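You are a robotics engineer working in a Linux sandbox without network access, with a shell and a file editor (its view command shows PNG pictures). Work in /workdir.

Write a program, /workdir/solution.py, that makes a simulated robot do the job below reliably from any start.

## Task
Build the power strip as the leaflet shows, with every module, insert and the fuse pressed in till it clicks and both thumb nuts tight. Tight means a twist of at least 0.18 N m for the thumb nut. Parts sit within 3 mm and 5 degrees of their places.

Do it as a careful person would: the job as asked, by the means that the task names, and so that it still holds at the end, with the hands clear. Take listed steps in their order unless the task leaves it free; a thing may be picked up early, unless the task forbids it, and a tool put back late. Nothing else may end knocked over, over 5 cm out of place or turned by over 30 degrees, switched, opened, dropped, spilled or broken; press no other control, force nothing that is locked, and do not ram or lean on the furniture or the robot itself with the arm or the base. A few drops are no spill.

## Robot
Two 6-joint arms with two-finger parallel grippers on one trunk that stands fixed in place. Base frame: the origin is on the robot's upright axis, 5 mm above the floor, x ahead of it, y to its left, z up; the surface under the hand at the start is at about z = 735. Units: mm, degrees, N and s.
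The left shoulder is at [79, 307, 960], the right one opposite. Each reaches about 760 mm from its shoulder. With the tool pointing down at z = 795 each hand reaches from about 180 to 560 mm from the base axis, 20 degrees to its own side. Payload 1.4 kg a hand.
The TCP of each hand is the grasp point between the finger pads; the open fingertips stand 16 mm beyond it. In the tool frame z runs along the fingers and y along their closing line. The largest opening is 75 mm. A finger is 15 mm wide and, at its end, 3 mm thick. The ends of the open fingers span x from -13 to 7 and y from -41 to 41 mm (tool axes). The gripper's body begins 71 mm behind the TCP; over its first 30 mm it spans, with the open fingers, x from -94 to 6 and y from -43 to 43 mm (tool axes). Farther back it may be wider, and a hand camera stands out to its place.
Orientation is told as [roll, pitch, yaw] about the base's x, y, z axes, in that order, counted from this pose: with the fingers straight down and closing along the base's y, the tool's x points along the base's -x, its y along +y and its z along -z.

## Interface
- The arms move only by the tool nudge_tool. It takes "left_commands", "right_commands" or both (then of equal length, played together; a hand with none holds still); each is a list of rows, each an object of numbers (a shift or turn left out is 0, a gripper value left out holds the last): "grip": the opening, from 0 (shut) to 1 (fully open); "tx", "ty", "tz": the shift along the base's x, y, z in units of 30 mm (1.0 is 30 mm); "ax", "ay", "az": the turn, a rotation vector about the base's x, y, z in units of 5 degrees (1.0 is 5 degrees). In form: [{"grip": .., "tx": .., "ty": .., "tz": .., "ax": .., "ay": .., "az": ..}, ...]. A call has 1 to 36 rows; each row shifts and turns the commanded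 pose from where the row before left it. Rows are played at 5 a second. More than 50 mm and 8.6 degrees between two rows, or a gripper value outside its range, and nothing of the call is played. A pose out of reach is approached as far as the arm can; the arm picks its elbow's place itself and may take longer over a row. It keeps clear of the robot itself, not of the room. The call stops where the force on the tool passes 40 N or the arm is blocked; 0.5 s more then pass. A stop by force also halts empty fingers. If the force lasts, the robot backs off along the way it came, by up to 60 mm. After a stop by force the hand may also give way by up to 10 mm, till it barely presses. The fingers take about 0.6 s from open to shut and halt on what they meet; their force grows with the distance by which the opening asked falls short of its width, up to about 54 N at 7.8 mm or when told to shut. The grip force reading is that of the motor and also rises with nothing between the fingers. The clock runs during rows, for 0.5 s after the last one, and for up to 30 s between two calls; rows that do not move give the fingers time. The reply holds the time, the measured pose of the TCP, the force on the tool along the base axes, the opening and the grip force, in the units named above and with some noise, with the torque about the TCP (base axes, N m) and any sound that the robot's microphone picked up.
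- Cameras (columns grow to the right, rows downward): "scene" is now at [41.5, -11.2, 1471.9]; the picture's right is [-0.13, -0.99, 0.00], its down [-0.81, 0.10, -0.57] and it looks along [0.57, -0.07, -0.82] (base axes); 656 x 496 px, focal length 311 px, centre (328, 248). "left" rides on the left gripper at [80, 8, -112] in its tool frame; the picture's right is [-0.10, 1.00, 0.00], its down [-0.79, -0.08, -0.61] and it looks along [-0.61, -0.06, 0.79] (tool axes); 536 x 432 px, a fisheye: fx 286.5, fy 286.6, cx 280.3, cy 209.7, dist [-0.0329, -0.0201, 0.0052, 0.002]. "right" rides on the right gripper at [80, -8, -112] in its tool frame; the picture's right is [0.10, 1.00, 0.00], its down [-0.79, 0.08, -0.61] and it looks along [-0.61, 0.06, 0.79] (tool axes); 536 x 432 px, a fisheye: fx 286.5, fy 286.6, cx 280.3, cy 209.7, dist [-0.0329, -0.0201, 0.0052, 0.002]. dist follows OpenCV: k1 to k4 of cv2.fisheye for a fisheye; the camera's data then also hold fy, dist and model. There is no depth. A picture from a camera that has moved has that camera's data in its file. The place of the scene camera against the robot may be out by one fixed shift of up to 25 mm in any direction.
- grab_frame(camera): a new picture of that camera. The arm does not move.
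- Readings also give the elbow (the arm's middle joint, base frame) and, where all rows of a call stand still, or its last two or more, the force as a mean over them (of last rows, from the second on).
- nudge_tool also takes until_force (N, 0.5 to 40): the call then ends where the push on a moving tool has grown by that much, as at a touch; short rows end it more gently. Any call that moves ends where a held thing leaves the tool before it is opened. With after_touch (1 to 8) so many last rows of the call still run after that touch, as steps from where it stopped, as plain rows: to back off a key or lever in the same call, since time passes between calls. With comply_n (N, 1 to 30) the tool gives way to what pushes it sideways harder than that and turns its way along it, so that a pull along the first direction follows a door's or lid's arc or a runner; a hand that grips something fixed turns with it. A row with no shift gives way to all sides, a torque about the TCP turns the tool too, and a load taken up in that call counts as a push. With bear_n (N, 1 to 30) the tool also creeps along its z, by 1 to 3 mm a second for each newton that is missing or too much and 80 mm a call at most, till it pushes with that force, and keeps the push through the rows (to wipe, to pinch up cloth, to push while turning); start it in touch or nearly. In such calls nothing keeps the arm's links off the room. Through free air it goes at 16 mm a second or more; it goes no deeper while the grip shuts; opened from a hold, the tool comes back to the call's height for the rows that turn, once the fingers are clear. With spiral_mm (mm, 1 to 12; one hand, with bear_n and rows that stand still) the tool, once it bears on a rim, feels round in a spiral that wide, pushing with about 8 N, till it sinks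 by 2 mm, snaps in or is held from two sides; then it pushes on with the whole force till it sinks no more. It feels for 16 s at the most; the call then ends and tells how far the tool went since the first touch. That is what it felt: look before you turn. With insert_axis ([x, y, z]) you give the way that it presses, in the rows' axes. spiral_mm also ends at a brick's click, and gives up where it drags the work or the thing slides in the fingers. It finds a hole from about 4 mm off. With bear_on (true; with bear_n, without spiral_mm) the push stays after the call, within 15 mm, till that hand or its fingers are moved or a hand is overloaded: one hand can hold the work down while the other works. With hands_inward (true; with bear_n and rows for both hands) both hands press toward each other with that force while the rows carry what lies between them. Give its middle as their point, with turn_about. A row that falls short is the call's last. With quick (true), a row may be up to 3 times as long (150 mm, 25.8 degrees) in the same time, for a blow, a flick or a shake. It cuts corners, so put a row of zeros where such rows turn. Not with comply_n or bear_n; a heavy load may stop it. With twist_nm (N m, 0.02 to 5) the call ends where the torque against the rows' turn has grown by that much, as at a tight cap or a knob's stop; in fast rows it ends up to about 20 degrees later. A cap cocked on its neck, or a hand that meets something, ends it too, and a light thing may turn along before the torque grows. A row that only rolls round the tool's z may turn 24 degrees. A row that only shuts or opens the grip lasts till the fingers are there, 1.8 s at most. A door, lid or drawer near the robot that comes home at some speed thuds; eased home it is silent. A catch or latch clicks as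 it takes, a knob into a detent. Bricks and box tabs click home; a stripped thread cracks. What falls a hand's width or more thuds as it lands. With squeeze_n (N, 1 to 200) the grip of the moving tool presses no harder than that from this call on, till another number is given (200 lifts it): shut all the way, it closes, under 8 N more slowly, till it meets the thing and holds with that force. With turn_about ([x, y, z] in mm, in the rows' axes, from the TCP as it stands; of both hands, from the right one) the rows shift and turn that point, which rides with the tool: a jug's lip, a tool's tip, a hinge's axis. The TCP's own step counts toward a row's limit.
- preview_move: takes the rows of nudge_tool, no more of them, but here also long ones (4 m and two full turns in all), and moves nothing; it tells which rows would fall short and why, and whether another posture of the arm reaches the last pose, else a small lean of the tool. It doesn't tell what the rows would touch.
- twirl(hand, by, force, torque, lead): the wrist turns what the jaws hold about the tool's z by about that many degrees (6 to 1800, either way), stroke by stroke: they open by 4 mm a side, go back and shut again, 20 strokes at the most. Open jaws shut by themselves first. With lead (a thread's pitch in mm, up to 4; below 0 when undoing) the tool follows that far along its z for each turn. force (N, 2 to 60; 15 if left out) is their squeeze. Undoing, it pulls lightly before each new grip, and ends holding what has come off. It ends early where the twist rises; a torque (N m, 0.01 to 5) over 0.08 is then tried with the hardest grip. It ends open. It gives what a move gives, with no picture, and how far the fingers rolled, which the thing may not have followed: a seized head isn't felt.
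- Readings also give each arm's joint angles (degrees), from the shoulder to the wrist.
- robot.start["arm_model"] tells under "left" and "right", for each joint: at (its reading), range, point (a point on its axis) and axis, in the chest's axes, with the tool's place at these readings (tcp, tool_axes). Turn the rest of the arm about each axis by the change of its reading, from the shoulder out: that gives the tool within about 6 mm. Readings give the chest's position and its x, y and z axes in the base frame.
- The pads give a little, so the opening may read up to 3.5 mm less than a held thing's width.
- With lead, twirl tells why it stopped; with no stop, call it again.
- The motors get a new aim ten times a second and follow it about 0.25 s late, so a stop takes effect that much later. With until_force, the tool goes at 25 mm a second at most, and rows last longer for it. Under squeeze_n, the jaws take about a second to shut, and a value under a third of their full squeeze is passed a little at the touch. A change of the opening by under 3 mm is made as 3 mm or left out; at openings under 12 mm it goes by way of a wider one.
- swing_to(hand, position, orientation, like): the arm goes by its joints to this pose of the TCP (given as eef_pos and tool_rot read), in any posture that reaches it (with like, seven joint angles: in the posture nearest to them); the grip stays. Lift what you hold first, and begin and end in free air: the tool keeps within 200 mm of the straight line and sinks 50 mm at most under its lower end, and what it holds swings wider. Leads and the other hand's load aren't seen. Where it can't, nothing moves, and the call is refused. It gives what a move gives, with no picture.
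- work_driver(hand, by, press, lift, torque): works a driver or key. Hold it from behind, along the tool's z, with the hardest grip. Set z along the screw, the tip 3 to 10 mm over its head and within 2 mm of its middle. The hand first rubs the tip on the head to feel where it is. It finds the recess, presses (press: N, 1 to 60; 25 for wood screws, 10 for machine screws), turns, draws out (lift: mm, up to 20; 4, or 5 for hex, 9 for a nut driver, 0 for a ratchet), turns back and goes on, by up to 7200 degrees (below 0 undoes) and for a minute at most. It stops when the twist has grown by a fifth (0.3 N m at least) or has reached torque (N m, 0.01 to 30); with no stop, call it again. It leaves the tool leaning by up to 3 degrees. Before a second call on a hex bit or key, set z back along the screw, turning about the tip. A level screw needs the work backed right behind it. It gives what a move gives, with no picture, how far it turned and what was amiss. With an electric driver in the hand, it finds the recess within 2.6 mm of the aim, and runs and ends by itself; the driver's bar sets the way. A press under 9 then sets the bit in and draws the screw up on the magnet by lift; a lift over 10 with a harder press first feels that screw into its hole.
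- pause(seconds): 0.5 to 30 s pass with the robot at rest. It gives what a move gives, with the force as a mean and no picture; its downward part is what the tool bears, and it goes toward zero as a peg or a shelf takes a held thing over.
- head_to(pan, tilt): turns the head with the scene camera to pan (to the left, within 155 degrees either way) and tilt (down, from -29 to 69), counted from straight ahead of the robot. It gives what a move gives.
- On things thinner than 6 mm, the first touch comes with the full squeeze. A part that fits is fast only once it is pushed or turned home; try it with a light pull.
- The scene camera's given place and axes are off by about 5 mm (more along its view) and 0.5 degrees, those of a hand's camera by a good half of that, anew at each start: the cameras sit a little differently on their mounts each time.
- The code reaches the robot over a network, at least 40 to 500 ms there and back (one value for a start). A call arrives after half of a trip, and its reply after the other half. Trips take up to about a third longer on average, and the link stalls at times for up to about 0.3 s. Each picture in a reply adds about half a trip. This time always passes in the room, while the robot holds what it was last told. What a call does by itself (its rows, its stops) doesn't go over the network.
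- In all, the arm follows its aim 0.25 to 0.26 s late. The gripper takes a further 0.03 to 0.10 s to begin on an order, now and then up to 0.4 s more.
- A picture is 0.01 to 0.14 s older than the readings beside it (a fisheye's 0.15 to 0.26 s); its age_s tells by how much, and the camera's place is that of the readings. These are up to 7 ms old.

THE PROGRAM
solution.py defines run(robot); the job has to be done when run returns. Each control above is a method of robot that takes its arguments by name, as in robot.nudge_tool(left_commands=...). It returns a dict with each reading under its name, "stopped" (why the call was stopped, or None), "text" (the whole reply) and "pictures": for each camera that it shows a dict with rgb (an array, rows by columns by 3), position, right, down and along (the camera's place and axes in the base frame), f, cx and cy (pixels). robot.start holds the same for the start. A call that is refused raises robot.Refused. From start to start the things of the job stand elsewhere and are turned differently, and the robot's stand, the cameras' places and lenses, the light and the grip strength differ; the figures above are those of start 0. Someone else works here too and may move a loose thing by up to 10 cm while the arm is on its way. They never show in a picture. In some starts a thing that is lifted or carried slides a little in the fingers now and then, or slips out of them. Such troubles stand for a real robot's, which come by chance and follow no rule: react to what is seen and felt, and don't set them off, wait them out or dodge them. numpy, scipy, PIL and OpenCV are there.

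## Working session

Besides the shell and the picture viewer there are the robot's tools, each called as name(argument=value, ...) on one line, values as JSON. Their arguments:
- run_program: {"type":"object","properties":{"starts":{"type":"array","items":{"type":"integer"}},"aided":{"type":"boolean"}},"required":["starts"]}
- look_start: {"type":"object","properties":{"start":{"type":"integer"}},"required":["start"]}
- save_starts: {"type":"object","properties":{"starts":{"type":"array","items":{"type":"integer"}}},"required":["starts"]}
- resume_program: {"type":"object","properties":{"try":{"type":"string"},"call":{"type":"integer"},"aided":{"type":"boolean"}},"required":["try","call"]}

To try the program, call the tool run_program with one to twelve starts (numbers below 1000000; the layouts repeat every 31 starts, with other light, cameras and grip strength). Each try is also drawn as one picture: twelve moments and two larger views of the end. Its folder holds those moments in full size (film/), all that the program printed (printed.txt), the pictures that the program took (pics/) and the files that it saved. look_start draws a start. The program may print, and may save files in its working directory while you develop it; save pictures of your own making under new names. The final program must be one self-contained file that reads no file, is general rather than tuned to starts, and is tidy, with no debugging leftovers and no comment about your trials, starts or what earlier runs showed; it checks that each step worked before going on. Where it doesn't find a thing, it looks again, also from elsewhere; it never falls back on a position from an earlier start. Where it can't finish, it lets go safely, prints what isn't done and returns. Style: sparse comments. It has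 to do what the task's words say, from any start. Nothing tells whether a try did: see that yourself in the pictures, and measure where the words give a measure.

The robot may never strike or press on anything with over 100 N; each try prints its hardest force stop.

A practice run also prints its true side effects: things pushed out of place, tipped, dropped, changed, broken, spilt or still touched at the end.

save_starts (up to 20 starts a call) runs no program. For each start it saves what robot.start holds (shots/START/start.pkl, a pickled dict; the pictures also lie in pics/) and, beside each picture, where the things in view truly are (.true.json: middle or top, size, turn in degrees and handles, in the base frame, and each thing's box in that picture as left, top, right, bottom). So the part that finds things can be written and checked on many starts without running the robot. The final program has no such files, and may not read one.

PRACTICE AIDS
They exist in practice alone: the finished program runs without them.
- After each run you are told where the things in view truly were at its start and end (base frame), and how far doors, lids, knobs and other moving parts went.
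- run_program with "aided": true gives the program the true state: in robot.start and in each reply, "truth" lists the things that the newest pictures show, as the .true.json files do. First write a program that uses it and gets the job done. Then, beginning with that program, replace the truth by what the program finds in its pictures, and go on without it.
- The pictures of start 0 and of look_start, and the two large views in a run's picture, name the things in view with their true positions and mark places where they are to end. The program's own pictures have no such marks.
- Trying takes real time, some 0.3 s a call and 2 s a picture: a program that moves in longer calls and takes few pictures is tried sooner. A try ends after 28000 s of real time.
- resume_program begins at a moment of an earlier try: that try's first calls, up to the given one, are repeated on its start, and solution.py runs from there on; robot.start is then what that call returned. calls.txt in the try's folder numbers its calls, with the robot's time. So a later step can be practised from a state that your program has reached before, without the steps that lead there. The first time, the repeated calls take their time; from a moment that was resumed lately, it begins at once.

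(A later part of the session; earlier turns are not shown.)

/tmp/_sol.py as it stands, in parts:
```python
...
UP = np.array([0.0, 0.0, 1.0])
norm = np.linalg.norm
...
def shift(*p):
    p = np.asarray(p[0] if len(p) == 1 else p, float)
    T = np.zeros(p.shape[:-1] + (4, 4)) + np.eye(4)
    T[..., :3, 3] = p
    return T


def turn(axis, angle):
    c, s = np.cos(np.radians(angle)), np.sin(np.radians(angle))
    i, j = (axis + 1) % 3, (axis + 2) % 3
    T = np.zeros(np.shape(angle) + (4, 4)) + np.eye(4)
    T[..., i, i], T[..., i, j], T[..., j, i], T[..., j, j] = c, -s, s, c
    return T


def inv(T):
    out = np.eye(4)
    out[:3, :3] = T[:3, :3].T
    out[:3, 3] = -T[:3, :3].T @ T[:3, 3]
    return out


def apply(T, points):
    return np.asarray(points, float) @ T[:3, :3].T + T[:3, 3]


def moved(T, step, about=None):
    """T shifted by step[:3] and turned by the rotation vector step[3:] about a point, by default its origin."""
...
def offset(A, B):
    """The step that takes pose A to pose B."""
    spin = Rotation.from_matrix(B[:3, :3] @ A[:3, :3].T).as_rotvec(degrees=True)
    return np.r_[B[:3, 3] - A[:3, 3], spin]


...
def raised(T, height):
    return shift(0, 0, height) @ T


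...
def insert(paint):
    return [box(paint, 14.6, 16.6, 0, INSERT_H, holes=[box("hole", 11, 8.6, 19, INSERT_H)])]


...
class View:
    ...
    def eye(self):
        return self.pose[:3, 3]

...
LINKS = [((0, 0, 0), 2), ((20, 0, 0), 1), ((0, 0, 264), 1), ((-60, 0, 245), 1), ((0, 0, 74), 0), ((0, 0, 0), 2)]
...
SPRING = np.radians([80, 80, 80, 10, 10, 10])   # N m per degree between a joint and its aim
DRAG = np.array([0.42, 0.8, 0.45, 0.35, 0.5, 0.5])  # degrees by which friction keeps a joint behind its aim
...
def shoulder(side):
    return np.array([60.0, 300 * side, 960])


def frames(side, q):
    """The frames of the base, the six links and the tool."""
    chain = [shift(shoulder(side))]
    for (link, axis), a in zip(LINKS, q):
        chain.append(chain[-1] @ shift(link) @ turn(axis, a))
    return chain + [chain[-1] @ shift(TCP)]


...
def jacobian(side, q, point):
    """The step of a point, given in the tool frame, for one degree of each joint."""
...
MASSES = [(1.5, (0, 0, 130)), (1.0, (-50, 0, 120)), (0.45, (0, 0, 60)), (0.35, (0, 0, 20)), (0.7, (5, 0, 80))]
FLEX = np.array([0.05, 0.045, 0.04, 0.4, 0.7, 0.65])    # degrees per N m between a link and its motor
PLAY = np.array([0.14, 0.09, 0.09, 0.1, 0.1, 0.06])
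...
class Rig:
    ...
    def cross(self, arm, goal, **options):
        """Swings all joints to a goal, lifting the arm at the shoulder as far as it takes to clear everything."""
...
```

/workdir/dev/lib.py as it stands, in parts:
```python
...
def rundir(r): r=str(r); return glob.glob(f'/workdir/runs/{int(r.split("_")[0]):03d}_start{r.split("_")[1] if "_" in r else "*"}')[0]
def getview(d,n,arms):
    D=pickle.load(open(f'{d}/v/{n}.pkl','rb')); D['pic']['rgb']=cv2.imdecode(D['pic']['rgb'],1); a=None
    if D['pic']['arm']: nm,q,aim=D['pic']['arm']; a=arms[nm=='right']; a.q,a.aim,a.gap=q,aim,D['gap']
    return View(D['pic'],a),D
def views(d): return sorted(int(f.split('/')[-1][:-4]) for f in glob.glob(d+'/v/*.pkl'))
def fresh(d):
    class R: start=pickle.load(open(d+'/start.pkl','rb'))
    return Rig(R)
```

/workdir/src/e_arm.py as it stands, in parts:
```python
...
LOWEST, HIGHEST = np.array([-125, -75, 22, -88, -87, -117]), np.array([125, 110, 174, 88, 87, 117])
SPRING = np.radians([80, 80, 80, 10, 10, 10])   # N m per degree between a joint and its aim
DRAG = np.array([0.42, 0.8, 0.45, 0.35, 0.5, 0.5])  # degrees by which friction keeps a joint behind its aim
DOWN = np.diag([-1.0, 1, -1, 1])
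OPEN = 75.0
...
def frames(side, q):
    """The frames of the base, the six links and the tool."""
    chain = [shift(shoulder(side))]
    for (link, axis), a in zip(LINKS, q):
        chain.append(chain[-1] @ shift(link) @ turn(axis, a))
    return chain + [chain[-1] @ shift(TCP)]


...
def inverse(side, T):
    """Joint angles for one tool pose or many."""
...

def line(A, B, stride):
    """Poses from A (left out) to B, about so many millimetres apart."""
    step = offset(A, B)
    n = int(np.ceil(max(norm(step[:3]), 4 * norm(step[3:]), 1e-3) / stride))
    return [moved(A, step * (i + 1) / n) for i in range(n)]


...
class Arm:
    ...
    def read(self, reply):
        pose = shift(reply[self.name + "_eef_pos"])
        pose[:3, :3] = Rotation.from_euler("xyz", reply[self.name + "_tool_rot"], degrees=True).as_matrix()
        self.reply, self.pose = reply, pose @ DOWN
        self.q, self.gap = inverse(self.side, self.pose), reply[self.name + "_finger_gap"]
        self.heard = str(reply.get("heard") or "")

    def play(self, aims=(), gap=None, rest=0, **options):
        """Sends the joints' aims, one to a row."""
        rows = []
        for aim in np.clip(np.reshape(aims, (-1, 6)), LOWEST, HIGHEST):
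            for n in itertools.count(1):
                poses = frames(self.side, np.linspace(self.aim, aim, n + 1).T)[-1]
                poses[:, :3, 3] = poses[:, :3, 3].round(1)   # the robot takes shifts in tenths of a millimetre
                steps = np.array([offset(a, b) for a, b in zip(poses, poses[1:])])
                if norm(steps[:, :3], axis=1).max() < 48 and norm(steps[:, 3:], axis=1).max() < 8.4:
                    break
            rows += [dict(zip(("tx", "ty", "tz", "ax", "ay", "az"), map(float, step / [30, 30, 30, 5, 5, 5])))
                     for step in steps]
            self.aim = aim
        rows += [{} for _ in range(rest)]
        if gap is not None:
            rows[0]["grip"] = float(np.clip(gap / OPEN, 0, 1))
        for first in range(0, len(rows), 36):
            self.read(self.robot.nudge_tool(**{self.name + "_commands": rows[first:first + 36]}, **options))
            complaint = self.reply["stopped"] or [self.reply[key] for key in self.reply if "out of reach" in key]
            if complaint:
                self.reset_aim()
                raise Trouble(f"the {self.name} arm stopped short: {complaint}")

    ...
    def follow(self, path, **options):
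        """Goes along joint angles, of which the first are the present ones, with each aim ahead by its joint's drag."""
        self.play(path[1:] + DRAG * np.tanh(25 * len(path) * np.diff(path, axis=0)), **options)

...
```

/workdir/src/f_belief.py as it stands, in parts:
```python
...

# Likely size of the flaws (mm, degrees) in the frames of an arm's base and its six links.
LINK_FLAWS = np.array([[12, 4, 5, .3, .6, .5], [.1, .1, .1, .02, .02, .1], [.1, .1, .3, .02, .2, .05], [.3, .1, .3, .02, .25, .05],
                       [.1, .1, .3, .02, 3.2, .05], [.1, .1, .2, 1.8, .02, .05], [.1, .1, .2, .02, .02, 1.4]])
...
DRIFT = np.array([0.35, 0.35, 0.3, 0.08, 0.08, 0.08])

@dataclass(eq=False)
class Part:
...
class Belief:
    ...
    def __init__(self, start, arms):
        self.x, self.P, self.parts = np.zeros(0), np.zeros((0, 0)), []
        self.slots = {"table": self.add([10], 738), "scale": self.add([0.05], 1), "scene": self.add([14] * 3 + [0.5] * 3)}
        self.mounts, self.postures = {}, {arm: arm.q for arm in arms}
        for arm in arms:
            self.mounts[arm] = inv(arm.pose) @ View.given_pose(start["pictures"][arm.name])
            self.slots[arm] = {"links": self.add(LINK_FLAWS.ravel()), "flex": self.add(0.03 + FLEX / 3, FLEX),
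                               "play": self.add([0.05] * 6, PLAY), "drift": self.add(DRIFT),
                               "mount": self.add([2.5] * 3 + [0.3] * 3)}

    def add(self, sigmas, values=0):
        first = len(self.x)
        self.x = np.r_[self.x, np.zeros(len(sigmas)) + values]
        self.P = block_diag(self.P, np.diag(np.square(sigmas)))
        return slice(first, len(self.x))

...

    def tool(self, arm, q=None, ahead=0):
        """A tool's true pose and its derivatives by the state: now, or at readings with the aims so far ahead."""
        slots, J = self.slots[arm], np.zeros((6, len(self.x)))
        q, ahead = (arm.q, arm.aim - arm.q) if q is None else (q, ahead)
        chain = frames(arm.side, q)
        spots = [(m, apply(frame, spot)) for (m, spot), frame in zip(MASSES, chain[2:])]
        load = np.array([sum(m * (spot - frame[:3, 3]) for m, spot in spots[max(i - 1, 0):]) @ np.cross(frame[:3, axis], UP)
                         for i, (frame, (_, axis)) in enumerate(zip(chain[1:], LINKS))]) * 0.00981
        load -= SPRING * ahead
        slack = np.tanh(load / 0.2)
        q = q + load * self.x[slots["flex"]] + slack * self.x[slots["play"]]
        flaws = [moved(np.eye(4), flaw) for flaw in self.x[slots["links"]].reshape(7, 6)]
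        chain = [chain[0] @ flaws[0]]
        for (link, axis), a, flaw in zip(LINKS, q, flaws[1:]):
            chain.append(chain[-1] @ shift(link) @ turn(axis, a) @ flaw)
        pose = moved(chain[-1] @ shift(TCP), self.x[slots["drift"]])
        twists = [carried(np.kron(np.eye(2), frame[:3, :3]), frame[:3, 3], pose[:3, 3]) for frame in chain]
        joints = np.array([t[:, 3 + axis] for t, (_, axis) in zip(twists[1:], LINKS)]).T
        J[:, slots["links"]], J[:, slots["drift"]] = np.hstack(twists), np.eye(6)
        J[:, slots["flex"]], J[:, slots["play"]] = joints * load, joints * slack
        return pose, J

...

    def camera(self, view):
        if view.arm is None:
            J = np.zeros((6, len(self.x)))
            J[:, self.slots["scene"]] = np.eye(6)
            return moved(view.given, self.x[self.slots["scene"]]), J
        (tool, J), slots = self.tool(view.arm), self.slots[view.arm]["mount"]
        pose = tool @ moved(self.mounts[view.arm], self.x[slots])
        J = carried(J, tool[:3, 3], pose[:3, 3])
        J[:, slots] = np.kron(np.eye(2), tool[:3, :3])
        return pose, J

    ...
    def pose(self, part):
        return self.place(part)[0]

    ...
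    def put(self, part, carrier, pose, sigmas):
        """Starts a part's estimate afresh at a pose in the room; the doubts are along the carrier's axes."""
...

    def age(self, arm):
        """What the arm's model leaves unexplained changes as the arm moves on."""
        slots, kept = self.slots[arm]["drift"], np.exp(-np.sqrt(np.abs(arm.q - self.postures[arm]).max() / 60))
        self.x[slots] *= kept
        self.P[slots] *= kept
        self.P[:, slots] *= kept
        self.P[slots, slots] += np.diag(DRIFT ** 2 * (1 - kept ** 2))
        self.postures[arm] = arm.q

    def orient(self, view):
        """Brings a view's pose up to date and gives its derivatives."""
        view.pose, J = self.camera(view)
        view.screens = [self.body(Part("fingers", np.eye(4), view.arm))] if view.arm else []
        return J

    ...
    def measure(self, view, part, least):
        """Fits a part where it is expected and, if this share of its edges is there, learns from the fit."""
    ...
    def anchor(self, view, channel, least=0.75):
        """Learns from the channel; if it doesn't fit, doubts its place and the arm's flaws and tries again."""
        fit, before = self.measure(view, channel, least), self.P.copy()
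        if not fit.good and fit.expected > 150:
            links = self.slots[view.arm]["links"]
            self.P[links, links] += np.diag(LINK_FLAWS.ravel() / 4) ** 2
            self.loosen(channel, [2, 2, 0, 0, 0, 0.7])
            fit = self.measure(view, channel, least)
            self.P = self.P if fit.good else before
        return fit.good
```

```bash
cd /workdir && export OMP_NUM_THREADS=1 && cat > dev/nls.py <<'E'
import sys,os; sys.path.insert(0,'/workdir/dev')
from lib import *
from scipy.optimize import least_squares
def gload(side,q):
    chain=frames(side,q); spots=[(m,apply(f,s)) for (m,s),f in zip(MASSES,chain[2:])]
    return np.array([sum(m*(spot-f[:3,3]) for m,spot in spots[max(i-1,0):])@np.cross(f[:3,ax],UP) for i,(f,(_,ax)) in enumerate(zip(chain[1:],LINKS))])*.00981
def offs(A,B): return np.c_[B[:,:3,3]-A[:,:3,3],Rotation.from_matrix(B[:,:3,:3]@A[:,:3,:3].transpose(0,2,1)).as_rotvec(degrees=True)]
def FK(side,q): return frames(side,q.T)[-1]
def data(s):
    d=rundir('22_'+s); job=fresh(d); c=pickle.load(open(d+'/ch.pkl','rb')); obs,mounts=pickle.load(open(f'dev/obs{s}.pkl','rb'))
    if s=='2': obs=obs+pickle.load(open('/tmp/obs.pkl','rb'))
    TC=shift(*c['centre'][:2],c['foot_top_z'][0])@turn(2,c['yaw']); out=[]
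    for a,m in zip(job.arms,mounts):
        O=[o for o in obs if o[1]==a.name]; q=np.array([o[2] for o in O]); ah=np.array([o[3]-o[2] for o in O])
        out.append(dict(side=a.side,q=q,ah=ah,G=np.array([gload(a.side,x) for x in q]),rel=np.array([o[4] for o in O]),TC=TC,M=job.belief.mounts[a],m=m,
            L=np.array([np.linalg.cholesky(np.linalg.inv(np.linalg.inv(o[5])+np.diag([.2,.2,.2,.04,.04,.04])**2)).T for o in O])))
    return out
def model(x,D,mode):
    side,q=D['side'],D['q']; o,c,fl,pl,m,lim=x[:6],x[6:12],x[12:18],x[18:24],x[24:30],x[30]
    load=D['G']-SPRING*np.clip(D['ah'],-1.5*DRAG,1.5*DRAG); e=load*fl+np.tanh(load/.2)*pl
    C=shift(shoulder(side))@moved(np.eye(4),c)@shift(-shoulder(side))
    q0={'q':q,'o':q+o,'e':q+o+e}[mode[0]]; T0=FK(side,q0); dq=0*q
    for it in range(int(mode[1])):
        J=jacobian(side,(q0+dq).T,np.zeros(3)); r=offs(FK(side,q0+dq),C@T0)
        w=np.array([1/17.453]*3+[1]*3); J=J*w[:,None]; r=r*w
        dq=dq+(J.transpose(0,2,1)@np.linalg.solve(J@J.transpose(0,2,1)+x[31]**2*np.eye(6),r[...,None]))[...,0]
        if mode[3]=='i' or it==int(mode[1])-1:
            size=np.abs(dq).max(1) if mode[2]=='m' else norm(dq,axis=1)/1.2; dq=dq*np.minimum(1,lim/size)[:,None]
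    return FK(side,q+o+e+dq)
def resid(x,D,mode):
    P=model(x,D,mode)@moved(D['M'],x[24:30])@D['rel']; r=np.einsum('nij,nj->ni',D['L'],offs(D['TC'][None]+0*P,P)); return r
def solve(D,mode,x=None):
    x0=np.r_[np.zeros(12),FLEX,PLAY,D['m'],8.6,.005]; sg=np.r_[[3]*6,[20]*3,[3]*3,.03+FLEX/3,[.05]*6,[.5]*3,[.3]*3,2,.03]
    def f(x):
        r=resid(x,D,mode); n=(r**2).sum(1,keepdims=True)+1e-9; return np.r_[(r*np.sqrt(20*np.log1p(n/20)/n)).ravel(),(x-x0)/sg]
    if x is None:
        x=x0+1e-3; x=least_squares(lambda x:np.r_[resid(x,D,mode).ravel()/5,(x-x0)/sg],x,x_scale=sg,max_nfev=30).x
    R=least_squares(f,x,x_scale=sg,max_nfev=30); return R.x,2*R.cost/len(D['q'])
if __name__=='__main__':
  for D in data(sys.argv[1]):
    x=None
    for mode in sys.argv[2:]:
        x,c=solve(D,mode,x); print(mode,'%.2f'%c,x[:6],x[6:12],x[30].round(2),abs(x[31]).round(3))
    print('   ',x[12:18],x[18:24])
E
(python3 dev/nls.py 2 o1mf q1mf o1nf o2mi o4mi o4mf e4mi q4mi o4ni > /tmp/o2 & python3 dev/nls.py 5 o1mf q1mf o1nf o2mi o4mi o4mf e4mi q4mi o4ni > /tmp/o5; wait); cat /tmp/o2 /tmp/o5
```

```text
o1mf 5.19 [ 3.35  0.1  -0.31 -3.09  2.48  1.56] [-13.79   3.09   1.43   0.14  -0.61  -2.87] 9.68 0.016
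q1mf 5.06 [ 3.29  0.18 -0.35 -3.08  2.4   1.59] [-13.39   3.91   1.38   0.01  -0.68  -2.83] 9.51 0.015
o1nf 5.18 [ 3.48  0.03 -0.26 -3.13  2.49  1.56] [-13.66   2.99   1.56   0.17  -0.58  -3.  ] 10.39 0.015
o2mi 5.12 [ 3.32  0.33 -0.65 -2.87  2.41  1.57] [-14.52   4.29   0.7   -0.01  -0.71  -2.84] 9.57 0.0
o4mi 5.13 [ 3.39  0.35 -0.67 -2.85  2.41  1.56] [-14.54   4.36   0.6   -0.02  -0.72  -2.9 ] 9.6 0.002
o4mf 5.13 [ 3.66  0.38 -0.67 -2.87  2.4   1.56] [-14.59   4.36   0.71  -0.03  -0.73  -3.17] 9.64 0.005
e4mi 5.13 [ 3.41  0.39 -0.69 -2.83  2.4   1.56] [-14.6    4.37   0.7   -0.03  -0.74  -2.93] 9.6 0.004
q4mi 5.41 [ 3.61  0.42 -0.67 -2.84  2.32  1.58] [-13.89   5.27   0.61  -0.18  -0.77  -3.16] 9.26 0.015
o4ni 5.14 [ 3.64  0.3  -0.64 -2.88  2.41  1.56] [-14.55   4.31   0.59   0.01  -0.7   -3.15] 10.49 0.001
    [0.01 0.03 0.03 0.23 0.41 0.41] [0.18 0.09 0.1  0.07 0.14 0.02]
o1mf 5.16 [-0.56 -0.25 -0.7   5.97  1.17 -1.65] [20.71  3.15 -8.37 -0.35 -0.84  0.84] 7.47 0.0
q1mf 4.47 [-0.55 -0.38 -0.42  5.88  1.21 -1.65] [21.55  3.8  -8.5  -0.27 -0.92  0.8 ] 7.89 0.0
o1nf 5.25 [-0.56 -0.23 -0.72  5.98  1.18 -1.65] [20.65  3.06 -8.64 -0.32 -0.87  0.84] 7.54 0.0
o2mi 5.45 [-0.6  -0.45 -0.47  5.96  1.16 -1.64] [21.11  3.36 -8.81 -0.33 -0.88  0.87] 8.09 0.015
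o4mi 5.46 [-0.6  -0.45 -0.49  5.97  1.16 -1.64] [21.05  3.35 -8.89 -0.33 -0.88  0.87] 8.07 0.015
o4mf 6.18 [-0.57 -0.5  -0.54  6.04  1.17 -1.64] [20.9   3.36 -9.64 -0.32 -0.92  0.85] 7.87 0.041
e4mi 5.61 [-0.6  -0.47 -0.51  5.94  1.15 -1.63] [20.97  3.27 -8.96 -0.34 -0.85  0.89] 8.08 0.015
q4mi 5.46 [-0.59 -0.49 -0.39  5.97  1.2  -1.64] [21.51  3.98 -9.39 -0.25 -1.01  0.82] 8.32 0.016
o4ni 5.47 [-0.6  -0.48 -0.45  5.94  1.16 -1.66] [21.2   3.53 -8.63 -0.34 -0.85  0.86] 8.33 0.014
    [0.04 0.07 0.03 0.32 0.43 0.41] [0.17 0.1  0.07 0.16 0.13 0.02]
o1mf 5.12 [-0.41 -0.04  0.14 -2.99  1.48 -1.71] [-11.71   0.95   3.32   0.18  -0.66   1.28] 8.64 0.013
q1mf 5.10 [-0.44  0.01  0.17 -2.98  1.42 -1.65] [-11.6    0.67   3.15   0.16  -0.72   1.29] 8.6 0.013
o1nf 5.08 [-0.34 -0.04  0.13 -2.96  1.48 -1.74] [-11.61   1.2    2.64   0.15  -0.69   1.18] 9.24 0.012
o2mi 5.32 [-0.46  0.11 -0.08 -2.79  1.42 -1.66] [-12.37   0.77   2.17   0.1   -0.73   1.33] 8.98 0.001
o4mi 5.33 [-0.47  0.11 -0.09 -2.78  1.42 -1.66] [-12.38   0.77   2.16   0.1   -0.73   1.34] 8.98 0.002
o4mf 5.33 [-0.55  0.13 -0.08 -2.81  1.42 -1.66] [-12.41   0.77   2.33   0.09  -0.74   1.42] 8.95 0.005
e4mi 5.36 [-0.48  0.15 -0.1  -2.76  1.41 -1.65] [-12.42   0.71   2.15   0.1   -0.76   1.35] 8.98 0.002
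q4mi 5.47 [-0.52  0.13 -0.01 -2.78  1.36 -1.6 ] [-12.13   0.43   2.16   0.08  -0.77   1.39] 8.75 0.008
o4ni 5.37 [-0.44  0.16 -0.14 -2.73  1.41 -1.68] [-12.38   0.96   1.73   0.07  -0.77   1.3 ] 9.43 0.002
    [0.04 0.03 0.03 0.22 0.45 0.43] [0.16 0.09 0.1  0.08 0.13 0.02]
o1mf 3.81 [ 0.76 -0.3   0.37 -1.19  1.99 -0.04] [-1.16  1.27  1.82 -0.22 -0.76 -0.06] 8.6 0.0
q1mf 3.83 [ 0.73 -0.32  0.38 -1.17  2.   -0.04] [-1.    1.22  1.77 -0.23 -0.74 -0.02] 8.6 0.0
o1nf 3.81 [ 0.76 -0.3   0.37 -1.19  1.99 -0.04] [-1.16  1.27  1.82 -0.22 -0.76 -0.06] 8.6 0.0
o2mi 3.78 [ 0.4  -0.3   0.37 -1.19  1.99 -0.04] [-1.12  1.28  2.02 -0.21 -0.74  0.3 ] 8.6 0.002
o4mi 3.78 [ 0.35 -0.3   0.37 -1.19  1.99 -0.04] [-1.12  1.28  2.02 -0.21 -0.73  0.35] 8.6 0.005
o4mf 3.78 [ 0.35 -0.3   0.37 -1.19  1.99 -0.04] [-1.12  1.28  2.02 -0.21 -0.73  0.35] 8.6 0.005
e4mi 3.78 [ 0.35 -0.31  0.37 -1.19  1.99 -0.05] [-1.12  1.29  1.97 -0.23 -0.74  0.35] 8.6 0.005
q4mi 3.81 [ 0.36 -0.33  0.39 -1.18  2.   -0.05] [-0.94  1.22  2.01 -0.21 -0.71  0.35] 8.6 0.005
o4ni 3.78 [ 0.35 -0.3   0.37 -1.19  1.99 -0.04] [-1.12  1.28  2.02 -0.21 -0.73  0.35] 8.6 0.005
    [0.05 0.03 0.03 0.29 0.28 0.51] [0.17 0.09 0.09 0.06 0.14 0.04]
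```

```bash
cd /workdir && export OMP_NUM_THREADS=1 && cp /tmp/obs.pkl dev/obs2b.pkl && sed -i 's#/tmp/obs.pkl#dev/obs2b.pkl#' dev/nls.py && cat > dev/nls2.py <<'E'
from nls import *
import nls
def gl(side,q,M):
    ch=frames(side,q.T); sp=[(m,f[:,:3,:]@np.r_[s,1]) for (m,s),f in zip(M,ch[2:])]
    return np.array([(sum(m*(s-f[:,:3,3]) for m,s in sp[max(i-1,0):])*np.cross(f[:,:3,ax],UP)).sum(1) for i,(f,(_,ax)) in enumerate(zip(ch[1:],LINKS))]).T*.00981
def model(x,D,mode):
    side,q=D['side'],D['q']; o,c,fl,pl,m,lim=x[:6],x[6:12],x[12:18],x[18:24],x[24:30],x[30]
    if 'L' in mode: lim=8.594
    W=float(mode.split(':')[1]) if ':' in mode else .2
    C=shift(shoulder(side))@moved(np.eye(4),c)@shift(-shoulder(side)); dq=0*q; e=0*q
    for it in range(5):
        t=q+o+e+dq
        load=gl(side,t,MASSES)-SPRING*np.clip(D['ah'],-1.7*DRAG,1.7*DRAG); e=load*fl+np.tanh(load/W)*pl
        q0={'t':t,'q':q,'m':t-o-e,'h':t-dq/2}[mode[0]]; T0=FK(side,q0)
        J=jacobian(side,q0.T,np.zeros(3)); r=offs(T0,C@T0)
        w=np.array([1/17.453]*3+[1]*3); J=J*w[:,None]; r=r*w
        dq=(J.transpose(0,2,1)@np.linalg.solve(J@J.transpose(0,2,1)+x[31]**2*np.eye(6),r[...,None]))[...,0]
        size=np.abs(dq).max(1) if mode[1]=='m' else norm(dq,axis=1)/1.2; dq=dq*np.minimum(1,lim/size)[:,None]
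    return FK(side,q+o+e+dq)
nls.model=model
for D in data(sys.argv[1]):
    x=None
    for mode in sys.argv[2:]:
        x,c=solve(D,mode,x); print(mode,'%.2f'%c,x[:6],x[6:12],x[30].round(2),abs(x[31]).round(3))
    print('   ',x[12:18],x[18:24]); P=model(x,D,mode)@moved(D['M'],x[24:30])@D['rel']; print(offs(D['TC'][None]+0*P,P).std(0))
E
A="qm tm mm hm qmL tmL tm:0.05 tm:0.1 tm:0.4"; (python3 dev/nls2.py 2 $A > /tmp/o2 & python3 dev/nls2.py 5 $A > /tmp/o5; wait); cat /tmp/o2 /tmp/o5
```

```text
qm 4.71 [ 3.26  0.16 -0.33 -3.13  2.41  1.6 ] [-13.41   3.84   1.3    0.01  -0.69  -2.81] 9.52 0.015
tm 5.68 [ 3.33  0.49 -0.98 -2.62  2.34  1.56] [-14.35   4.39   0.54  -0.12  -0.67  -2.85] 9.02 0.0
mm 6.20 [ 3.33  0.42 -0.89 -2.65  2.26  1.57] [-13.39   5.09   0.63  -0.24  -0.65  -2.89] 8.5 0.0
hm 4.70 [ 3.05  0.31 -0.64 -2.91  2.43  1.59] [-14.36   3.7    0.9    0.02  -0.69  -2.55] 9.63 0.0
qmL 4.94 [ 2.98 -0.01 -0.22 -3.17  2.4   1.6 ] [-12.47   3.54   2.73   0.08  -0.47  -2.53] 8.6 0.011
tmL 5.73 [ 3.27  0.4  -0.9  -2.66  2.34  1.56] [-13.89   4.26   1.31  -0.09  -0.57  -2.8 ] 8.6 0.0
tm:0.05 5.77 [ 3.28  0.51 -1.04 -2.59  2.35  1.59] [-14.45   4.28   0.61  -0.1   -0.67  -2.78] 9.0 0.001
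tm:0.1 5.54 [ 3.3   0.51 -1.02 -2.6   2.35  1.58] [-14.47   4.32   0.58  -0.11  -0.68  -2.81] 9.03 0.0
tm:0.4 6.52 [ 3.35  0.51 -1.02 -2.59  2.34  1.52] [-14.28   4.51   0.41  -0.14  -0.68  -2.89] 9.06 0.001
    [0.07 0.03 0.03 0.25 0.56 0.44] [0.21 0.09 0.09 0.09 0.12 0.02]
[0.47 0.54 0.46 0.13 0.3  0.1 ]
qm 4.98 [-0.56 -0.4  -0.4   5.97  1.2  -1.67] [21.78  3.92 -7.99 -0.29 -0.88  0.78] 8.02 0.0
tm 6.46 [-0.62 -0.57 -0.53  6.19  1.14 -1.63] [ 20.82   3.33 -10.72  -0.32  -1.     0.88] 8.05 0.014
mm 6.70 [-0.61 -0.47 -0.53  6.31  1.2  -1.65] [ 20.96   4.04 -11.7   -0.2   -1.23   0.8 ] 8.03 0.015
hm 5.48 [-0.59 -0.47 -0.53  6.07  1.14 -1.65] [21.26  3.35 -8.73 -0.36 -0.8   0.85] 8.14 0.011
qmL 5.12 [-0.56 -0.51 -0.27  5.87  1.2  -1.67] [22.58  4.02 -6.88 -0.31 -0.73  0.78] 8.6 0.0
tmL 6.53 [-0.62 -0.68 -0.45  6.14  1.15 -1.65] [21.35  3.53 -9.88 -0.33 -0.88  0.87] 8.6 0.014
tm:0.05 6.70 [-0.62 -0.52 -0.52  6.18  1.15 -1.65] [ 20.83   3.47 -10.27  -0.32  -0.96   0.87] 8.25 0.013
tm:0.1 6.53 [-0.62 -0.56 -0.51  6.17  1.15 -1.66] [ 20.85   3.51 -10.32  -0.33  -0.96   0.86] 8.23 0.013
tm:0.4 7.04 [-0.6  -0.54 -0.54  6.2   1.15 -1.64] [ 20.79   3.42 -10.42  -0.32  -0.99   0.84] 8.21 0.013
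    [-0.01  0.08  0.02  0.19  0.53  0.47] [0.24 0.09 0.09 0.27 0.14 0.04]
[0.54 0.44 0.49 0.12 0.32 0.07]
qm 5.10 [-0.45  0.01  0.16 -3.04  1.43 -1.64] [-11.64   0.61   3.16   0.16  -0.72   1.32] 8.61 0.014
tm 6.38 [-0.51  0.19 -0.27 -2.6   1.37 -1.58] [-12.     0.21   3.46   0.16  -0.54   1.41] 7.57 0.0
mm 6.61 [-0.51  0.11 -0.13 -2.65  1.32 -1.55] [-11.5   -0.05   3.9    0.16  -0.51   1.41] 7.08 0.0
hm 5.32 [-0.35  0.09 -0.09 -2.79  1.43 -1.64] [-12.21   0.71   2.04   0.14  -0.71   1.23] 9.01 0.0
qmL 5.10 [-0.45  0.01  0.16 -3.04  1.43 -1.64] [-11.63   0.61   3.18   0.16  -0.71   1.32] 8.6 0.013
tmL 6.49 [-0.55  0.3  -0.42 -2.49  1.36 -1.58] [-12.72   0.46   1.67   0.08  -0.72   1.46] 8.6 0.0
tm:0.05 6.18 [-0.59  0.21 -0.25 -2.65  1.37 -1.58] [-12.03   0.11   3.9    0.17  -0.55   1.5 ] 7.51 0.0
tm:0.1 6.15 [-0.54  0.19 -0.25 -2.64  1.37 -1.58] [-12.     0.18   3.82   0.16  -0.54   1.45] 7.5 0.0
tm:0.4 6.87 [-0.51  0.14 -0.28 -2.56  1.37 -1.56] [-12.01   0.14   3.34   0.18  -0.52   1.43] 7.62 0.0
    [0.03 0.03 0.02 0.21 0.56 0.55] [0.2  0.09 0.09 0.08 0.12 0.05]
[0.54 0.66 0.45 0.12 0.25 0.09]
qm 3.90 [ 0.73 -0.26  0.38 -1.2   2.01 -0.04] [-1.06  1.24  1.83 -0.21 -0.76 -0.03] 8.6 0.0
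tm 3.82 [ 0.71 -0.27  0.39 -1.23  2.01 -0.05] [-0.95  1.29  2.46 -0.21 -0.69 -0.02] 8.6 0.0
mm 3.83 [ 0.71 -0.31  0.4  -1.2   2.02 -0.05] [-0.64  1.22  2.7  -0.2  -0.63 -0.  ] 8.6 0.0
hm 3.85 [ 0.73 -0.25  0.37 -1.22  2.   -0.04] [-1.16  1.29  2.03 -0.21 -0.76 -0.03] 8.6 0.0
qmL 3.90 [ 0.73 -0.26  0.38 -1.2   2.01 -0.04] [-1.06  1.24  1.83 -0.21 -0.76 -0.03] 8.6 0.0
tmL 3.82 [ 0.71 -0.27  0.39 -1.23  2.01 -0.05] [-0.95  1.29  2.46 -0.21 -0.69 -0.02] 8.6 0.0
tm:0.05 3.94 [ 0.85 -0.29  0.31 -1.15  2.01 -0.06] [-1.09  1.38  1.78 -0.21 -0.72 -0.17] 8.6 0.0
tm:0.1 3.68 [ 0.78 -0.32  0.34 -1.18  2.01 -0.06] [-1.03  1.35  2.01 -0.21 -0.7  -0.09] 8.6 0.0
tm:0.4 4.48 [ 0.72 -0.18  0.39 -1.24  2.   -0.02] [-0.91  1.21  2.65 -0.19 -0.73 -0.03] 8.6 0.0
    [0.04 0.03 0.03 0.26 0.47 0.54] [0.21 0.09 0.09 0.09 0.11 0.05]
[0.3  0.69 0.45 0.13 0.36 0.08]
```

```bash
cd /workdir && export OMP_NUM_THREADS=1
python3 - <<'E'
import re
p='/workdir/src/e_arm.py'; s=open(p).read()
s=s.replace('''DRAG = np.array([0.42, 0.8, 0.45, 0.35, 0.5, 0.5])  # degrees by which friction keeps a joint behind its aim
''','''MASSES = [(1.5, (0, 0, 130)), (1.0, (-50, 0, 120)), (0.45, (0, 0, 55)), (0.35, (0, 0, 5)), (0.6, (5, 0, 70))]
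''')
s=s.replace('''    for (link, axis), a in zip(LINKS, q):
        chain.append(chain[-1] @ shift(link) @ turn(axis, a))''','''    for (link, axis), a in zip(LINKS, np.transpose(q)):
        chain.append(chain[-1] @ shift(link) @ turn(axis, a))''')
s=s.replace('''def line(A, B, stride):''','''def weight(side, q):
    """The torque of gravity on each joint."""
    chain = frames(side, q)[1:]
    spots = [(mass, frame[..., :3, :] @ np.r_[spot, 1]) for (mass, spot), frame in zip(MASSES, chain[1:])]
    levers = [sum(mass * (spot - frame[..., :3, 3]) for mass, spot in spots[max(i - 1, 0):]) for i, frame in enumerate(chain)]
    return np.stack([np.cross(lever, frame[..., :3, axis])[..., 2] for lever, frame, (_, axis) in zip(levers, chain, LINKS)], -1) / 102


def drag(side, q):
    """The degrees by which friction keeps each joint behind its aim."""
    return np.array([0.27, 0.2, 0.2, 0.37, 0.42, 0.43]) + np.repeat([0.075, 0.3], 3) * np.abs(weight(side, q))


def line(A, B, stride):''')
s=s.replace("np.linspace(self.aim, aim, n + 1).T)","np.linspace(self.aim, aim, n + 1))")
s=s.replace("self.play(path[1:] + DRAG * np.tanh(","self.play(path[1:] + drag(self.side, path[1:]) * np.tanh(")
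open(p,'w').write(s)
p='/workdir/src/f_belief.py'; s=open(p).read()
a=s.index('# Likely size of the flaws'); b=s.index('@dataclass(eq=False)')
s=s[:a]+'''# What sets an arm's true joint angles apart from its readings, each with its usual value and deviation.
FLAWS = {
    "zeros": (0, [2, 0.5, 0.5, 3.5, 2.2, 2]),
    "base": ([0, 0, 0, 0, -0.7, 0], [4, 3, 3.5, 0.3, 0.25, 0.5]),
    "cap": (8.6, [0.6]),    # the most by which the base's flaw shows in a joint
    "flex": ([0.04, 0.035, 0.03, 0.32, 0.45, 0.45], [0.02, 0.015, 0.015, 0.1, 0.12, 0.15]),     # degrees per N m
    "play": ([0.17, 0.09, 0.09, 0.08, 0.12, 0.04], [0.03] * 6),
    "drift": (0, [0.3, 0.3, 0.3, 0.06, 0.06, 0.06]),
    "mount": (0, [2.5, 2.5, 2.5, 0.3, 0.3, 0.3]),
}


'''+s[b:]
a=s.index('            self.slots[arm] = {"links"'); b=s.index('    def add(self')
s=s[:a]+'''            self.slots[arm] = {name: self.add(sigmas, usual) for name, (usual, sigmas) in FLAWS.items()}

'''+s[b:]
a=s.index('    def tool(self, arm'); b=s.index('    def camera(self')
s=s[:a]+'''    def error(self, arm, q, ahead=0):
        """How far the true joint angles lie from readings, with the aims so far ahead; and the terms that make it up."""
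        zeros, base, cap, flex, play = (self.x[slots] for slots in list(self.slots[arm].values())[:5])
        load = weight(arm.side, q) - SPRING * ahead
        slack = np.tanh(load / 0.15)
        J = jacobian(arm.side, q, np.zeros(3))
        J[..., :3, :] += np.radians(np.cross(J[..., 3:, :], (shoulder(arm.side) - frames(arm.side, q)[-1][..., :3, 3])[..., None], axis=-2))
        gain = np.linalg.inv(J)
        bend = gain @ (base + OFFSETTING @ zeros)
        share = np.minimum(1, cap / np.abs(bend).max(-1, keepdims=True))
        return zeros + share * bend + flex * load + play * slack, (gain, bend, share, load, slack)

    def tool(self, arm, q=None, ahead=0):
        """A tool's true pose and its derivatives by the state: now, or at other readings."""
        q, ahead = (arm.q, arm.aim - arm.q) if q is None else (q, ahead)
        error, (gain, bend, share, load, slack) = self.error(arm, q, ahead)
        j = np.abs(bend).argmax()
        capped = (share < 1) * bend[:, None] / bend[j]
        gain = share * (gain - capped * gain[j])
        slots, J, joints = self.slots[arm], np.zeros((6, len(self.x))), jacobian(arm.side, q + error, np.zeros(3))
        for name, slope in zip(FLAWS, (np.eye(6) + gain @ OFFSETTING, gain, capped * np.sign(bend[j]), np.diag(load), np.diag(slack))):
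            J[:, slots[name]] = joints @ slope
        J[:, slots["drift"]] = np.eye(6)
        return moved(frames(arm.side, q + error)[-1], self.x[slots["drift"]]), J

    def joints(self, arm, goal, ahead=0):
        """The readings at which the tool truly has this pose."""
        return self.readings(arm, inverse(arm.side, moved(goal, -self.x[self.slots[arm]["drift"]])), ahead)

    def readings(self, arm, true, ahead=0, rounds=6):
        q = true
        for _ in range(rounds):
            q = true - self.error(arm, np.clip(q, LOWEST, HIGHEST), ahead)[0]
        return q

'''+s[b:]
s=s.replace('''    "mount": (0, [2.5, 2.5, 2.5, 0.3, 0.3, 0.3]),
}
''','''    "mount": (0, [2.5, 2.5, 2.5, 0.3, 0.3, 0.3]),
}
OFFSETTING = np.zeros((6, 6))   # the base's flaw tends to make up for the zeros
OFFSETTING[[0, 2, 1, 5, 5], [3, 3, 4, 4, 0]] = 3.6, -1, 1.3, 0.3, -1
''')
s=s.replace("self.P[slots, slots] += np.diag(DRIFT ** 2 * (1 - kept ** 2))","self.P[slots, slots] += np.diag(FLAWS[\"drift\"][1]) ** 2 * (1 - kept ** 2)")
s=s.replace('''            links = self.slots[view.arm]["links"]
            self.P[links, links] += np.diag(LINK_FLAWS.ravel() / 4) ** 2
''','''            for name in ("zeros", "base"):
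                slots = self.slots[view.arm][name]
                self.P[slots, slots] += np.diag(FLAWS[name][1]) ** 2 / 16
''')
open(p,'w').write(s)
E
cat > dev/ekf3.py <<'E'
import sys; sys.path.insert(0,'/workdir/dev')
from lib import *
d=rundir(sys.argv[1]); job=fresh(d); B=job.belief; ns=[n for n in views(d) if n<=int(sys.argv[2])]
v,D=getview(d,ns[0],job.arms); P=D['ms'][0][1]; B.put(job.channel,None,raised(P,B.table-P[2,3]),[10,10,.02,.02,.02,1]); out=[]
for n in ns:
    v,D=getview(d,n,job.arms)
    if v.arm: B.age(v.arm); B.measure(v,Part('fingers',np.eye(4),v.arm),.7)
    B.orient(v); A=inv(v.pose)@B.pose(job.channel); f=B.measure(v,job.channel,.6); B.orient(v); out.append('%d:%.2f/%.1f'%(n,f.share,norm(offset(A,inv(v.pose)@B.pose(job.channel))[:3])))
print(*out,round(B.scale,4),round(B.table,1),B.pose(job.channel)[:3,3])
for a in job.arms: print(*[B.x[B.slots[a][k]] for k in FLAWS])
E
python3 dev/ekf3.py 21 43; python3 dev/ekf3.py 22_5 200
```

```text
4:0.79/10.9 6:0.92/26.3 9:0.95/13.6 11:0.90/2.7 13:0.94/3.0 16:0.92/0.3 18:0.94/0.2 20:0.90/0.9 23:0.94/21.1 25:0.49/0.0 27:0.95/9.6 29:0.87/0.5 31:0.92/1.6 33:0.94/2.0 35:0.94/1.4 38:0.87/0.3 40:0.25/0.0 43:0.84/1.9 1.0774 735.9 [434.5  -66.16 735.92]
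[ 3.53 -0.17  0.13 -3.56  2.51  1.91] [-0.7   0.07  2.19  0.19 -0.64 -0.36] [8.74] [0.04 0.04 0.03 0.33 0.49 0.44] [0.15 0.09 0.09 0.08 0.13 0.04] [ 0.04 -0.01 -0.01  0.   -0.    0.  ] [-1.69 -1.19  1.12  0.05 -0.31  0.14]
[ 0.15 -0.2  -0.08  5.6   1.15 -1.13] [ 1.6  -0.22  1.1  -0.1  -0.73 -0.03] [8.26] [0.04 0.03 0.03 0.39 0.44 0.45] [0.16 0.09 0.09 0.09 0.12 0.04] [ 0.08 -0.01  0.07  0.01 -0.01 -0.01] [-0.85  0.36  2.56 -0.15 -0.1  -0.01]Traceback (most recent call last):
  File "/workdir/dev/ekf3.py", line 4, in <module>
    v,D=getview(d,ns[0],job.arms); P=D['ms'][0][1]; B.put(job.channel,None,raised(P,B.table-P[2,3]),[10,10,.02,.02,.02,1]); out=[]
                                     ~~~~~~~^^^
IndexError: list index out of range
```

```bash
cd /workdir && export OMP_NUM_THREADS=1 && cat > dev/ekf3.py <<'E'
import sys; sys.path.insert(0,'/workdir/dev')
from lib import *
d=rundir(sys.argv[1]); job=fresh(d); B=job.belief; ns=[n for n in views(d) if n<=int(sys.argv[2])]; c=pickle.load(open(d+'/ch.pkl','rb'))
B.put(job.channel,None,shift(*c['centre'][:2],B.table)@turn(2,c['yaw']),[10,10,.02,.02,.02,1]); out=[]
for n in ns[1:]:
    v,D=getview(d,n,job.arms)
    B.age(v.arm); B.measure(v,Part('fingers',np.eye(4),v.arm),.7)
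    B.orient(v); A=inv(B.pose(job.channel))@B.tool(v.arm)[0]; f=B.measure(v,job.channel,.8); B.orient(v); out.append('%d:%.2f/%.1f'%(v.arm.q[2],f.share,norm(offset(A,inv(B.pose(job.channel))@B.tool(v.arm)[0])[:3])))
print(*out,round(B.scale,4),c['size'][0]/368,round(B.table,1),B.pose(job.channel)[:3,3],c['centre'],c['foot_top_z'])
for a in job.arms: print(*[B.x[B.slots[a][k]] for k in FLAWS])
E
(python3 dev/ekf3.py 22_2 200 >/tmp/o2 & python3 dev/ekf3.py 22_5 200 > /tmp/o5; wait); cat /tmp/o2 /tmp/o5
```

```text
Traceback (most recent call last):
  File "/workdir/dev/ekf3.py", line 7, in <module>
    B.age(v.arm); B.measure(v,Part('fingers',np.eye(4),v.arm),.7)
    ~~~~~^^^^^^^
  File "/tmp/_sol.py", line 817, in age
    slots, kept = self.slots[arm]["drift"], np.exp(-np.sqrt(np.abs(arm.q - self.postures[arm]).max() / 60))
                  ~~~~~~~~~~^^^^^
KeyError: None
Traceback (most recent call last):
  File "/workdir/dev/ekf3.py", line 7, in <module>
    B.age(v.arm); B.measure(v,Part('fingers',np.eye(4),v.arm),.7)
    ~~~~~^^^^^^^
  File "/tmp/_sol.py", line 817, in age
    slots, kept = self.slots[arm]["drift"], np.exp(-np.sqrt(np.abs(arm.q - self.postures[arm]).max() / 60))
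                  ~~~~~~~~~~^^^^^
KeyError: None
```

```bash
cd /workdir && export OMP_NUM_THREADS=1 && sed -i 's/^    B.age(v.arm); B.measure/    if not v.arm: continue\n    B.age(v.arm); B.measure/' dev/ekf3.py; (python3 dev/ekf3.py 22_2 200 >/tmp/o2 & python3 dev/ekf3.py 22_5 200 > /tmp/o5; wait); cat /tmp/o2 /tmp/o5
```

```text
85:0.85/11.2 67:0.95/5.8 69:0.95/3.3 82:0.94/0.7 67:0.91/0.8 45:0.93/1.5 44:0.91/0.4 63:0.93/0.2 43:0.10/0.0 44:0.95/0.8 54:0.88/0.7 112:0.94/0.5 111:0.93/0.5 102:0.88/0.3 69:0.89/0.1 64:0.88/0.1 53:0.93/0.2 53:0.94/0.4 71:0.92/0.1 59:0.91/0.1 54:0.93/0.1 52:0.91/0.1 37:0.91/0.3 46:0.82/0.4 49:0.87/0.1 69:0.92/0.1 75:0.89/0.2 47:0.92/0.1 46:0.90/0.2 40:0.04/0.0 43:0.85/0.3 55:0.91/0.1 35:0.11/0.0 29:0.92/36.8 33:0.86/11.9 44:0.51/0.0 42:0.22/0.0 43:0.88/1.7 124:0.90/0.1 108:0.92/7.6 97:0.96/2.7 58:0.63/0.0 58:0.92/4.2 33:0.95/3.3 51:0.91/0.7 46:0.94/1.4 37:0.95/1.8 59:0.95/0.1 48:0.92/0.1 63:0.90/0.1 68:0.50/0.0 50:0.94/0.4 52:0.96/0.1 67:0.94/0.1 60:0.93/0.0 42:0.94/0.2 58:0.93/0.1 67:0.94/0.3 61:0.90/0.1 46:0.93/0.2 37:0.94/0.4 42:0.94/0.1 29:0.93/0.3 46:0.81/0.3 48:0.94/0.3 41:0.91/0.2 28:0.89/0.2 61:0.96/0.5 64:0.91/0.4 55:0.94/0.1 58:0.92/0.2 69:0.92/0.1 54:0.92/0.2 87:0.91/0.3 96:0.94/0.1 122:0.87/0.1 107:0.91/0.2 64:0.92/0.1 111:0.92/0.4 1.0802 1.078804347826087 735.5 [435.76 -64.52 735.47] [435.0, -65.0, 763.0] [733.0, 793.0]
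[ 6.71 -0.15  0.07 -3.55  2.62  1.6 ] [-0.61  1.15  5.58  0.35 -0.3  -0.09] [8.68] [0.04 0.03 0.03 0.37 0.53 0.43] [0.16 0.09 0.09 0.08 0.13 0.04] [ 0.01  0.   -0.03  0.01  0.   -0.  ] [-2.01 -0.89  0.84  0.12 -0.12  0.24]
[-0.57 -0.5  -0.75  6.25  1.21 -1.62] [-0.46  2.09 -1.3  -0.31 -0.83 -0.09] [8.52] [0.04 0.05 0.04 0.41 0.45 0.41] [0.17 0.09 0.09 0.1  0.12 0.03] [ 0.18  0.01  0.07  0.01 -0.03 -0.01] [-0.71  0.18  2.91 -0.24 -0.16 -0.02]
84:0.94/12.6 68:0.87/4.0 84:0.81/1.0 69:0.91/7.9 66:0.85/0.3 62:0.84/1.2 44:0.88/0.7 44:0.69/0.0 63:0.86/0.3 48:0.90/4.1 58:0.83/0.6 46:0.70/0.0 61:0.83/0.4 84:0.93/1.9 118:0.79/0.0 55:0.84/1.2 34:0.78/0.0 60:0.81/0.5 42:0.77/0.0 39:0.80/0.3 53:0.82/0.3 59:0.90/0.3 49:0.80/0.5 50:0.82/0.3 44:0.84/0.2 68:0.80/0.4 76:0.85/0.1 65:0.80/0.1 69:0.82/0.2 85:0.83/0.1 106:0.81/0.4 62:0.83/0.1 35:0.78/0.0 30:0.91/5.9 42:0.88/0.2 42:0.83/0.2 40:0.93/0.5 24:0.86/0.9 34:0.92/0.3 67:0.94/5.3 61:0.94/2.8 68:0.90/1.0 61:0.90/0.7 52:0.89/0.2 60:0.93/1.1 65:0.93/0.5 44:0.82/0.1 26:0.88/0.2 41:0.91/0.1 46:0.86/0.1 56:0.90/0.1 61:0.91/0.1 65:0.84/0.1 85:0.88/0.1 86:0.83/0.1 96:0.88/0.1 95:0.79/0.0 44:0.89/0.1 24:0.84/0.0 41:0.91/0.1 57:0.95/0.2 53:0.93/0.1 48:0.93/0.1 66:0.94/0.2 43:0.93/0.4 69:0.93/0.1 48:0.90/0.2 51:0.87/0.1 39:0.89/0.1 31:0.86/0.1 57:0.84/0.1 42:0.82/0.1 51:0.92/0.1 56:0.95/0.4 89:0.90/0.3 96:0.94/0.1 78:0.95/0.1 124:0.85/0.3 107:0.91/0.1 0.9372 0.9375 743.0 [470.47   4.15 743.03] [470.0, 6.0, 770.0] [745.0, 796.0]
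[-0.43 -0.3   0.17 -2.89  1.5  -1.69] [ 0.47  0.29 -3.68  0.07 -0.77  0.26] [7.85] [0.04 0.03 0.04 0.3  0.5  0.45] [0.15 0.09 0.09 0.06 0.14 0.04] [-0.2   0.07 -0.06  0.    0.02  0.01] [ 0.84  1.52  1.02  0.03 -0.41 -0.02]
[ 0.   -0.14  0.2  -1.04  1.9  -0.16] [ 2.1  -1.5  -0.16 -0.28 -0.65 -0.14] [8.6] [0.04 0.03 0.03 0.35 0.46 0.45] [0.17 0.09 0.09 0.07 0.12 0.04] [-0.11  0.02 -0.03  0.    0.01  0.01] [ 1.79 -1.26  0.01 -0.01 -0.14  0.24]
```

```bash
cd /workdir && export OMP_NUM_THREADS=1 && python3 - <<'E'
p='/workdir/src/f_belief.py'; s=open(p).read()
a=s.index('    def age(self'); b=s.index('    def orient(')
s=s[:a]+'''    def age(self, arm):
        """What the arm's model leaves unexplained changes as the arm moves on."""
        slots, kept = self.slots[arm], np.exp(-np.sqrt(np.abs(arm.q - self.postures[arm]).max() / 60))
        self.x[slots["drift"]] *= kept
        self.P[slots["drift"]] *= kept
        self.P[:, slots["drift"]] *= kept
        for name, sigmas in (("drift", FLAWS["drift"][1]), ("cap", [0.25]), ("zeros", [0.5, 0, 0, 0.02, 0.01, 0.01])):
            self.P[slots[name], slots[name]] += np.diag(sigmas) ** 2 * (1 - kept ** 2)
        self.postures[arm] = arm.q

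'''+s[b:]
open(p,'w').write(s)
E
(python3 dev/ekf3.py 22_2 200 >/tmp/o2 & python3 dev/ekf3.py 22_5 200 > /tmp/o5; wait); cut -c1-1150 /tmp/o2 /tmp/o5 | sed 's/:0\./:/g' | cut -c1-1000
```

```text
85:85/11.2 67:95/5.8 69:95/3.3 82:94/0.7 67:91/0.8 45:93/1.5 44:91/0.4 63:93/0.2 43:11/0.0 44:95/0.8 54:88/0.7 112:94/0.5 111:93/0.5 102:88/0.3 69:89/0.1 64:88/0.1 53:93/0.2 53:94/0.4 71:92/0.1 59:91/0.1 54:94/0.1 52:91/0.1 37:91/0.3 46:82/0.4 49:87/0.1 69:92/0.1 75:89/0.2 47:93/0.1 46:90/0.2 40:04/0.0 43:85/0.3 55:91/0.2 35:11/0.0 29:92/36.4 33:91/10.7 44:74/0.0 42:95/0.4 43:88/1.4 124:90/0.2 108:92/7.6 97:96/2.1 58:67/0.0 58:92/4.2 33:96/3.5 51:92/0.8 46:94/1.6 37:95/1.1 59:95/0.1 48:92/0.3 63:89/0.1 68:31/0.0 50:94/0.6 52:96/0.1 67:94/0.2 60:93/0.1 42:94/0.7 58:94/0.2 67:95/0.4 61:90/0.1 46:94/0.2 37:94/0.4 42:94/0.1 29:93/0.1 46:88/0.9 48:94/0.1 41:93/0.3 28:91/0.4 61:97/0.4 64:91/0.3 55:94/0.5 58:92/0.2 69:92/0.0 54:93/0.6 87:91/0.4 96:93/0.0 122:88/0.1 107:91/0.1 64:92/0.2 111:93/0.4 1.0805 1.078804347826087 734.4 [436.33 -65.37 734.39] [435.0, -65.0, 763.0] [733.0, 793.0]
[ 6.29 -0.13  0.03 -3.55  2.62  1.62] [ 0.07  0.88  3.57  0.33 -0.37 -0.18] [8.6] [0.04 0.03 0.03 0.36 0.51 0.43] [0.16 0.09 0.09 0.08 0.13 0.04] [ 0.    0.01 -0.05  0.01  0.   -0.  ] [-2.   -0.99  0.83  0.1  -0.12  0.21]
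[-0.44 -0.34 -0.64  6.04  1.19 -1.66] [ 0.46  1.57 -0.69 -0.32 -0.79 -0.16] [8.21] [0.04 0.04 0.04 0.41 0.49 0.42] [0.16 0.09 0.09 0.1  0.13 0.03] [ 0.15 -0.    0.05  0.   -0.03 -0.01] [-0.68  0.25  2.95 -0.22 -0.18 -0.  ]
84:94/12.6 68:87/4.0 84:81/1.0 69:91/7.9 66:85/0.3 62:84/1.2 44:88/0.7 44:70/0.0 63:86/0.3 48:90/4.1 58:83/0.6 46:70/0.0 61:83/0.4 84:93/1.9 118:80/0.0 55:84/1.2 34:91/3.5 60:81/0.5 42:76/0.0 39:80/0.0 53:82/0.5 59:90/0.3 49:80/0.5 50:82/0.3 44:84/0.3 68:80/0.4 76:86/0.1 65:80/0.1 69:81/0.2 85:83/0.1 106:81/0.4 62:83/0.0 35:78/0.0 30:89/0.8 42:86/0.8 42:86/0.4 40:93/0.8 24:87/2.3 34:95/0.3 67:94/5.1 61:94/3.0 68:90/0.9 61:90/0.7 52:89/0.2 60:93/1.1 65:93/0.5 44:82/0.1 26:88/0.2 41:91/0.1 46:86/0.1 56:90/0.1 61:91/0.1 65:85/0.1 85:89/0.1 86:84/0.1 96:88/0.1 95:79/0.0 44:89/0.1 24:85/0.1 41:91/0.1 57:95/0.2 53:93/0.1 48:93/0.1 66:94/0.2 43:93/0.3 69:93/0.1 48:90/0.2 51:87/0.1 39:89/0.1 31:86/0.1 57:83/0.0 42:83/0.1 51:92/0.1 56:95/0.5 89:90/0.3 96:94/0.1 78:94/0.1 124:85/0.3 107:92/0.1 0.9371 0.9375 743.0 [470.9    3.93 743.  ] [470.0, 6.0, 770.0] [745.0, 796.0]
[-0.34 -0.29  0.13 -2.82  1.51 -1.69] [ 1.04  0.42 -3.46  0.09 -0.74  0.2 ] [7.72] [0.04 0.03 0.04 0.29 0.49 0.45] [0.15 0.09 0.09 0.06 0.13 0.04] [-0.15  0.05 -0.04  0.    0.02  0.01] [ 0.84  1.52  1.02  0.03 -0.41 -0.02]
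[ 0.   -0.16  0.2  -1.02  1.9  -0.15] [ 2.13 -1.28 -0.34 -0.28 -0.65 -0.2 ] [8.6] [0.04 0.03 0.03 0.35 0.46 0.45] [0.17 0.09 0.09 0.07 0.12 0.04] [-0.09  0.02 -0.03  0.    0.01  0.01] [ 1.79 -1.25  0.01 -0.01 -0.14  0.25]
```

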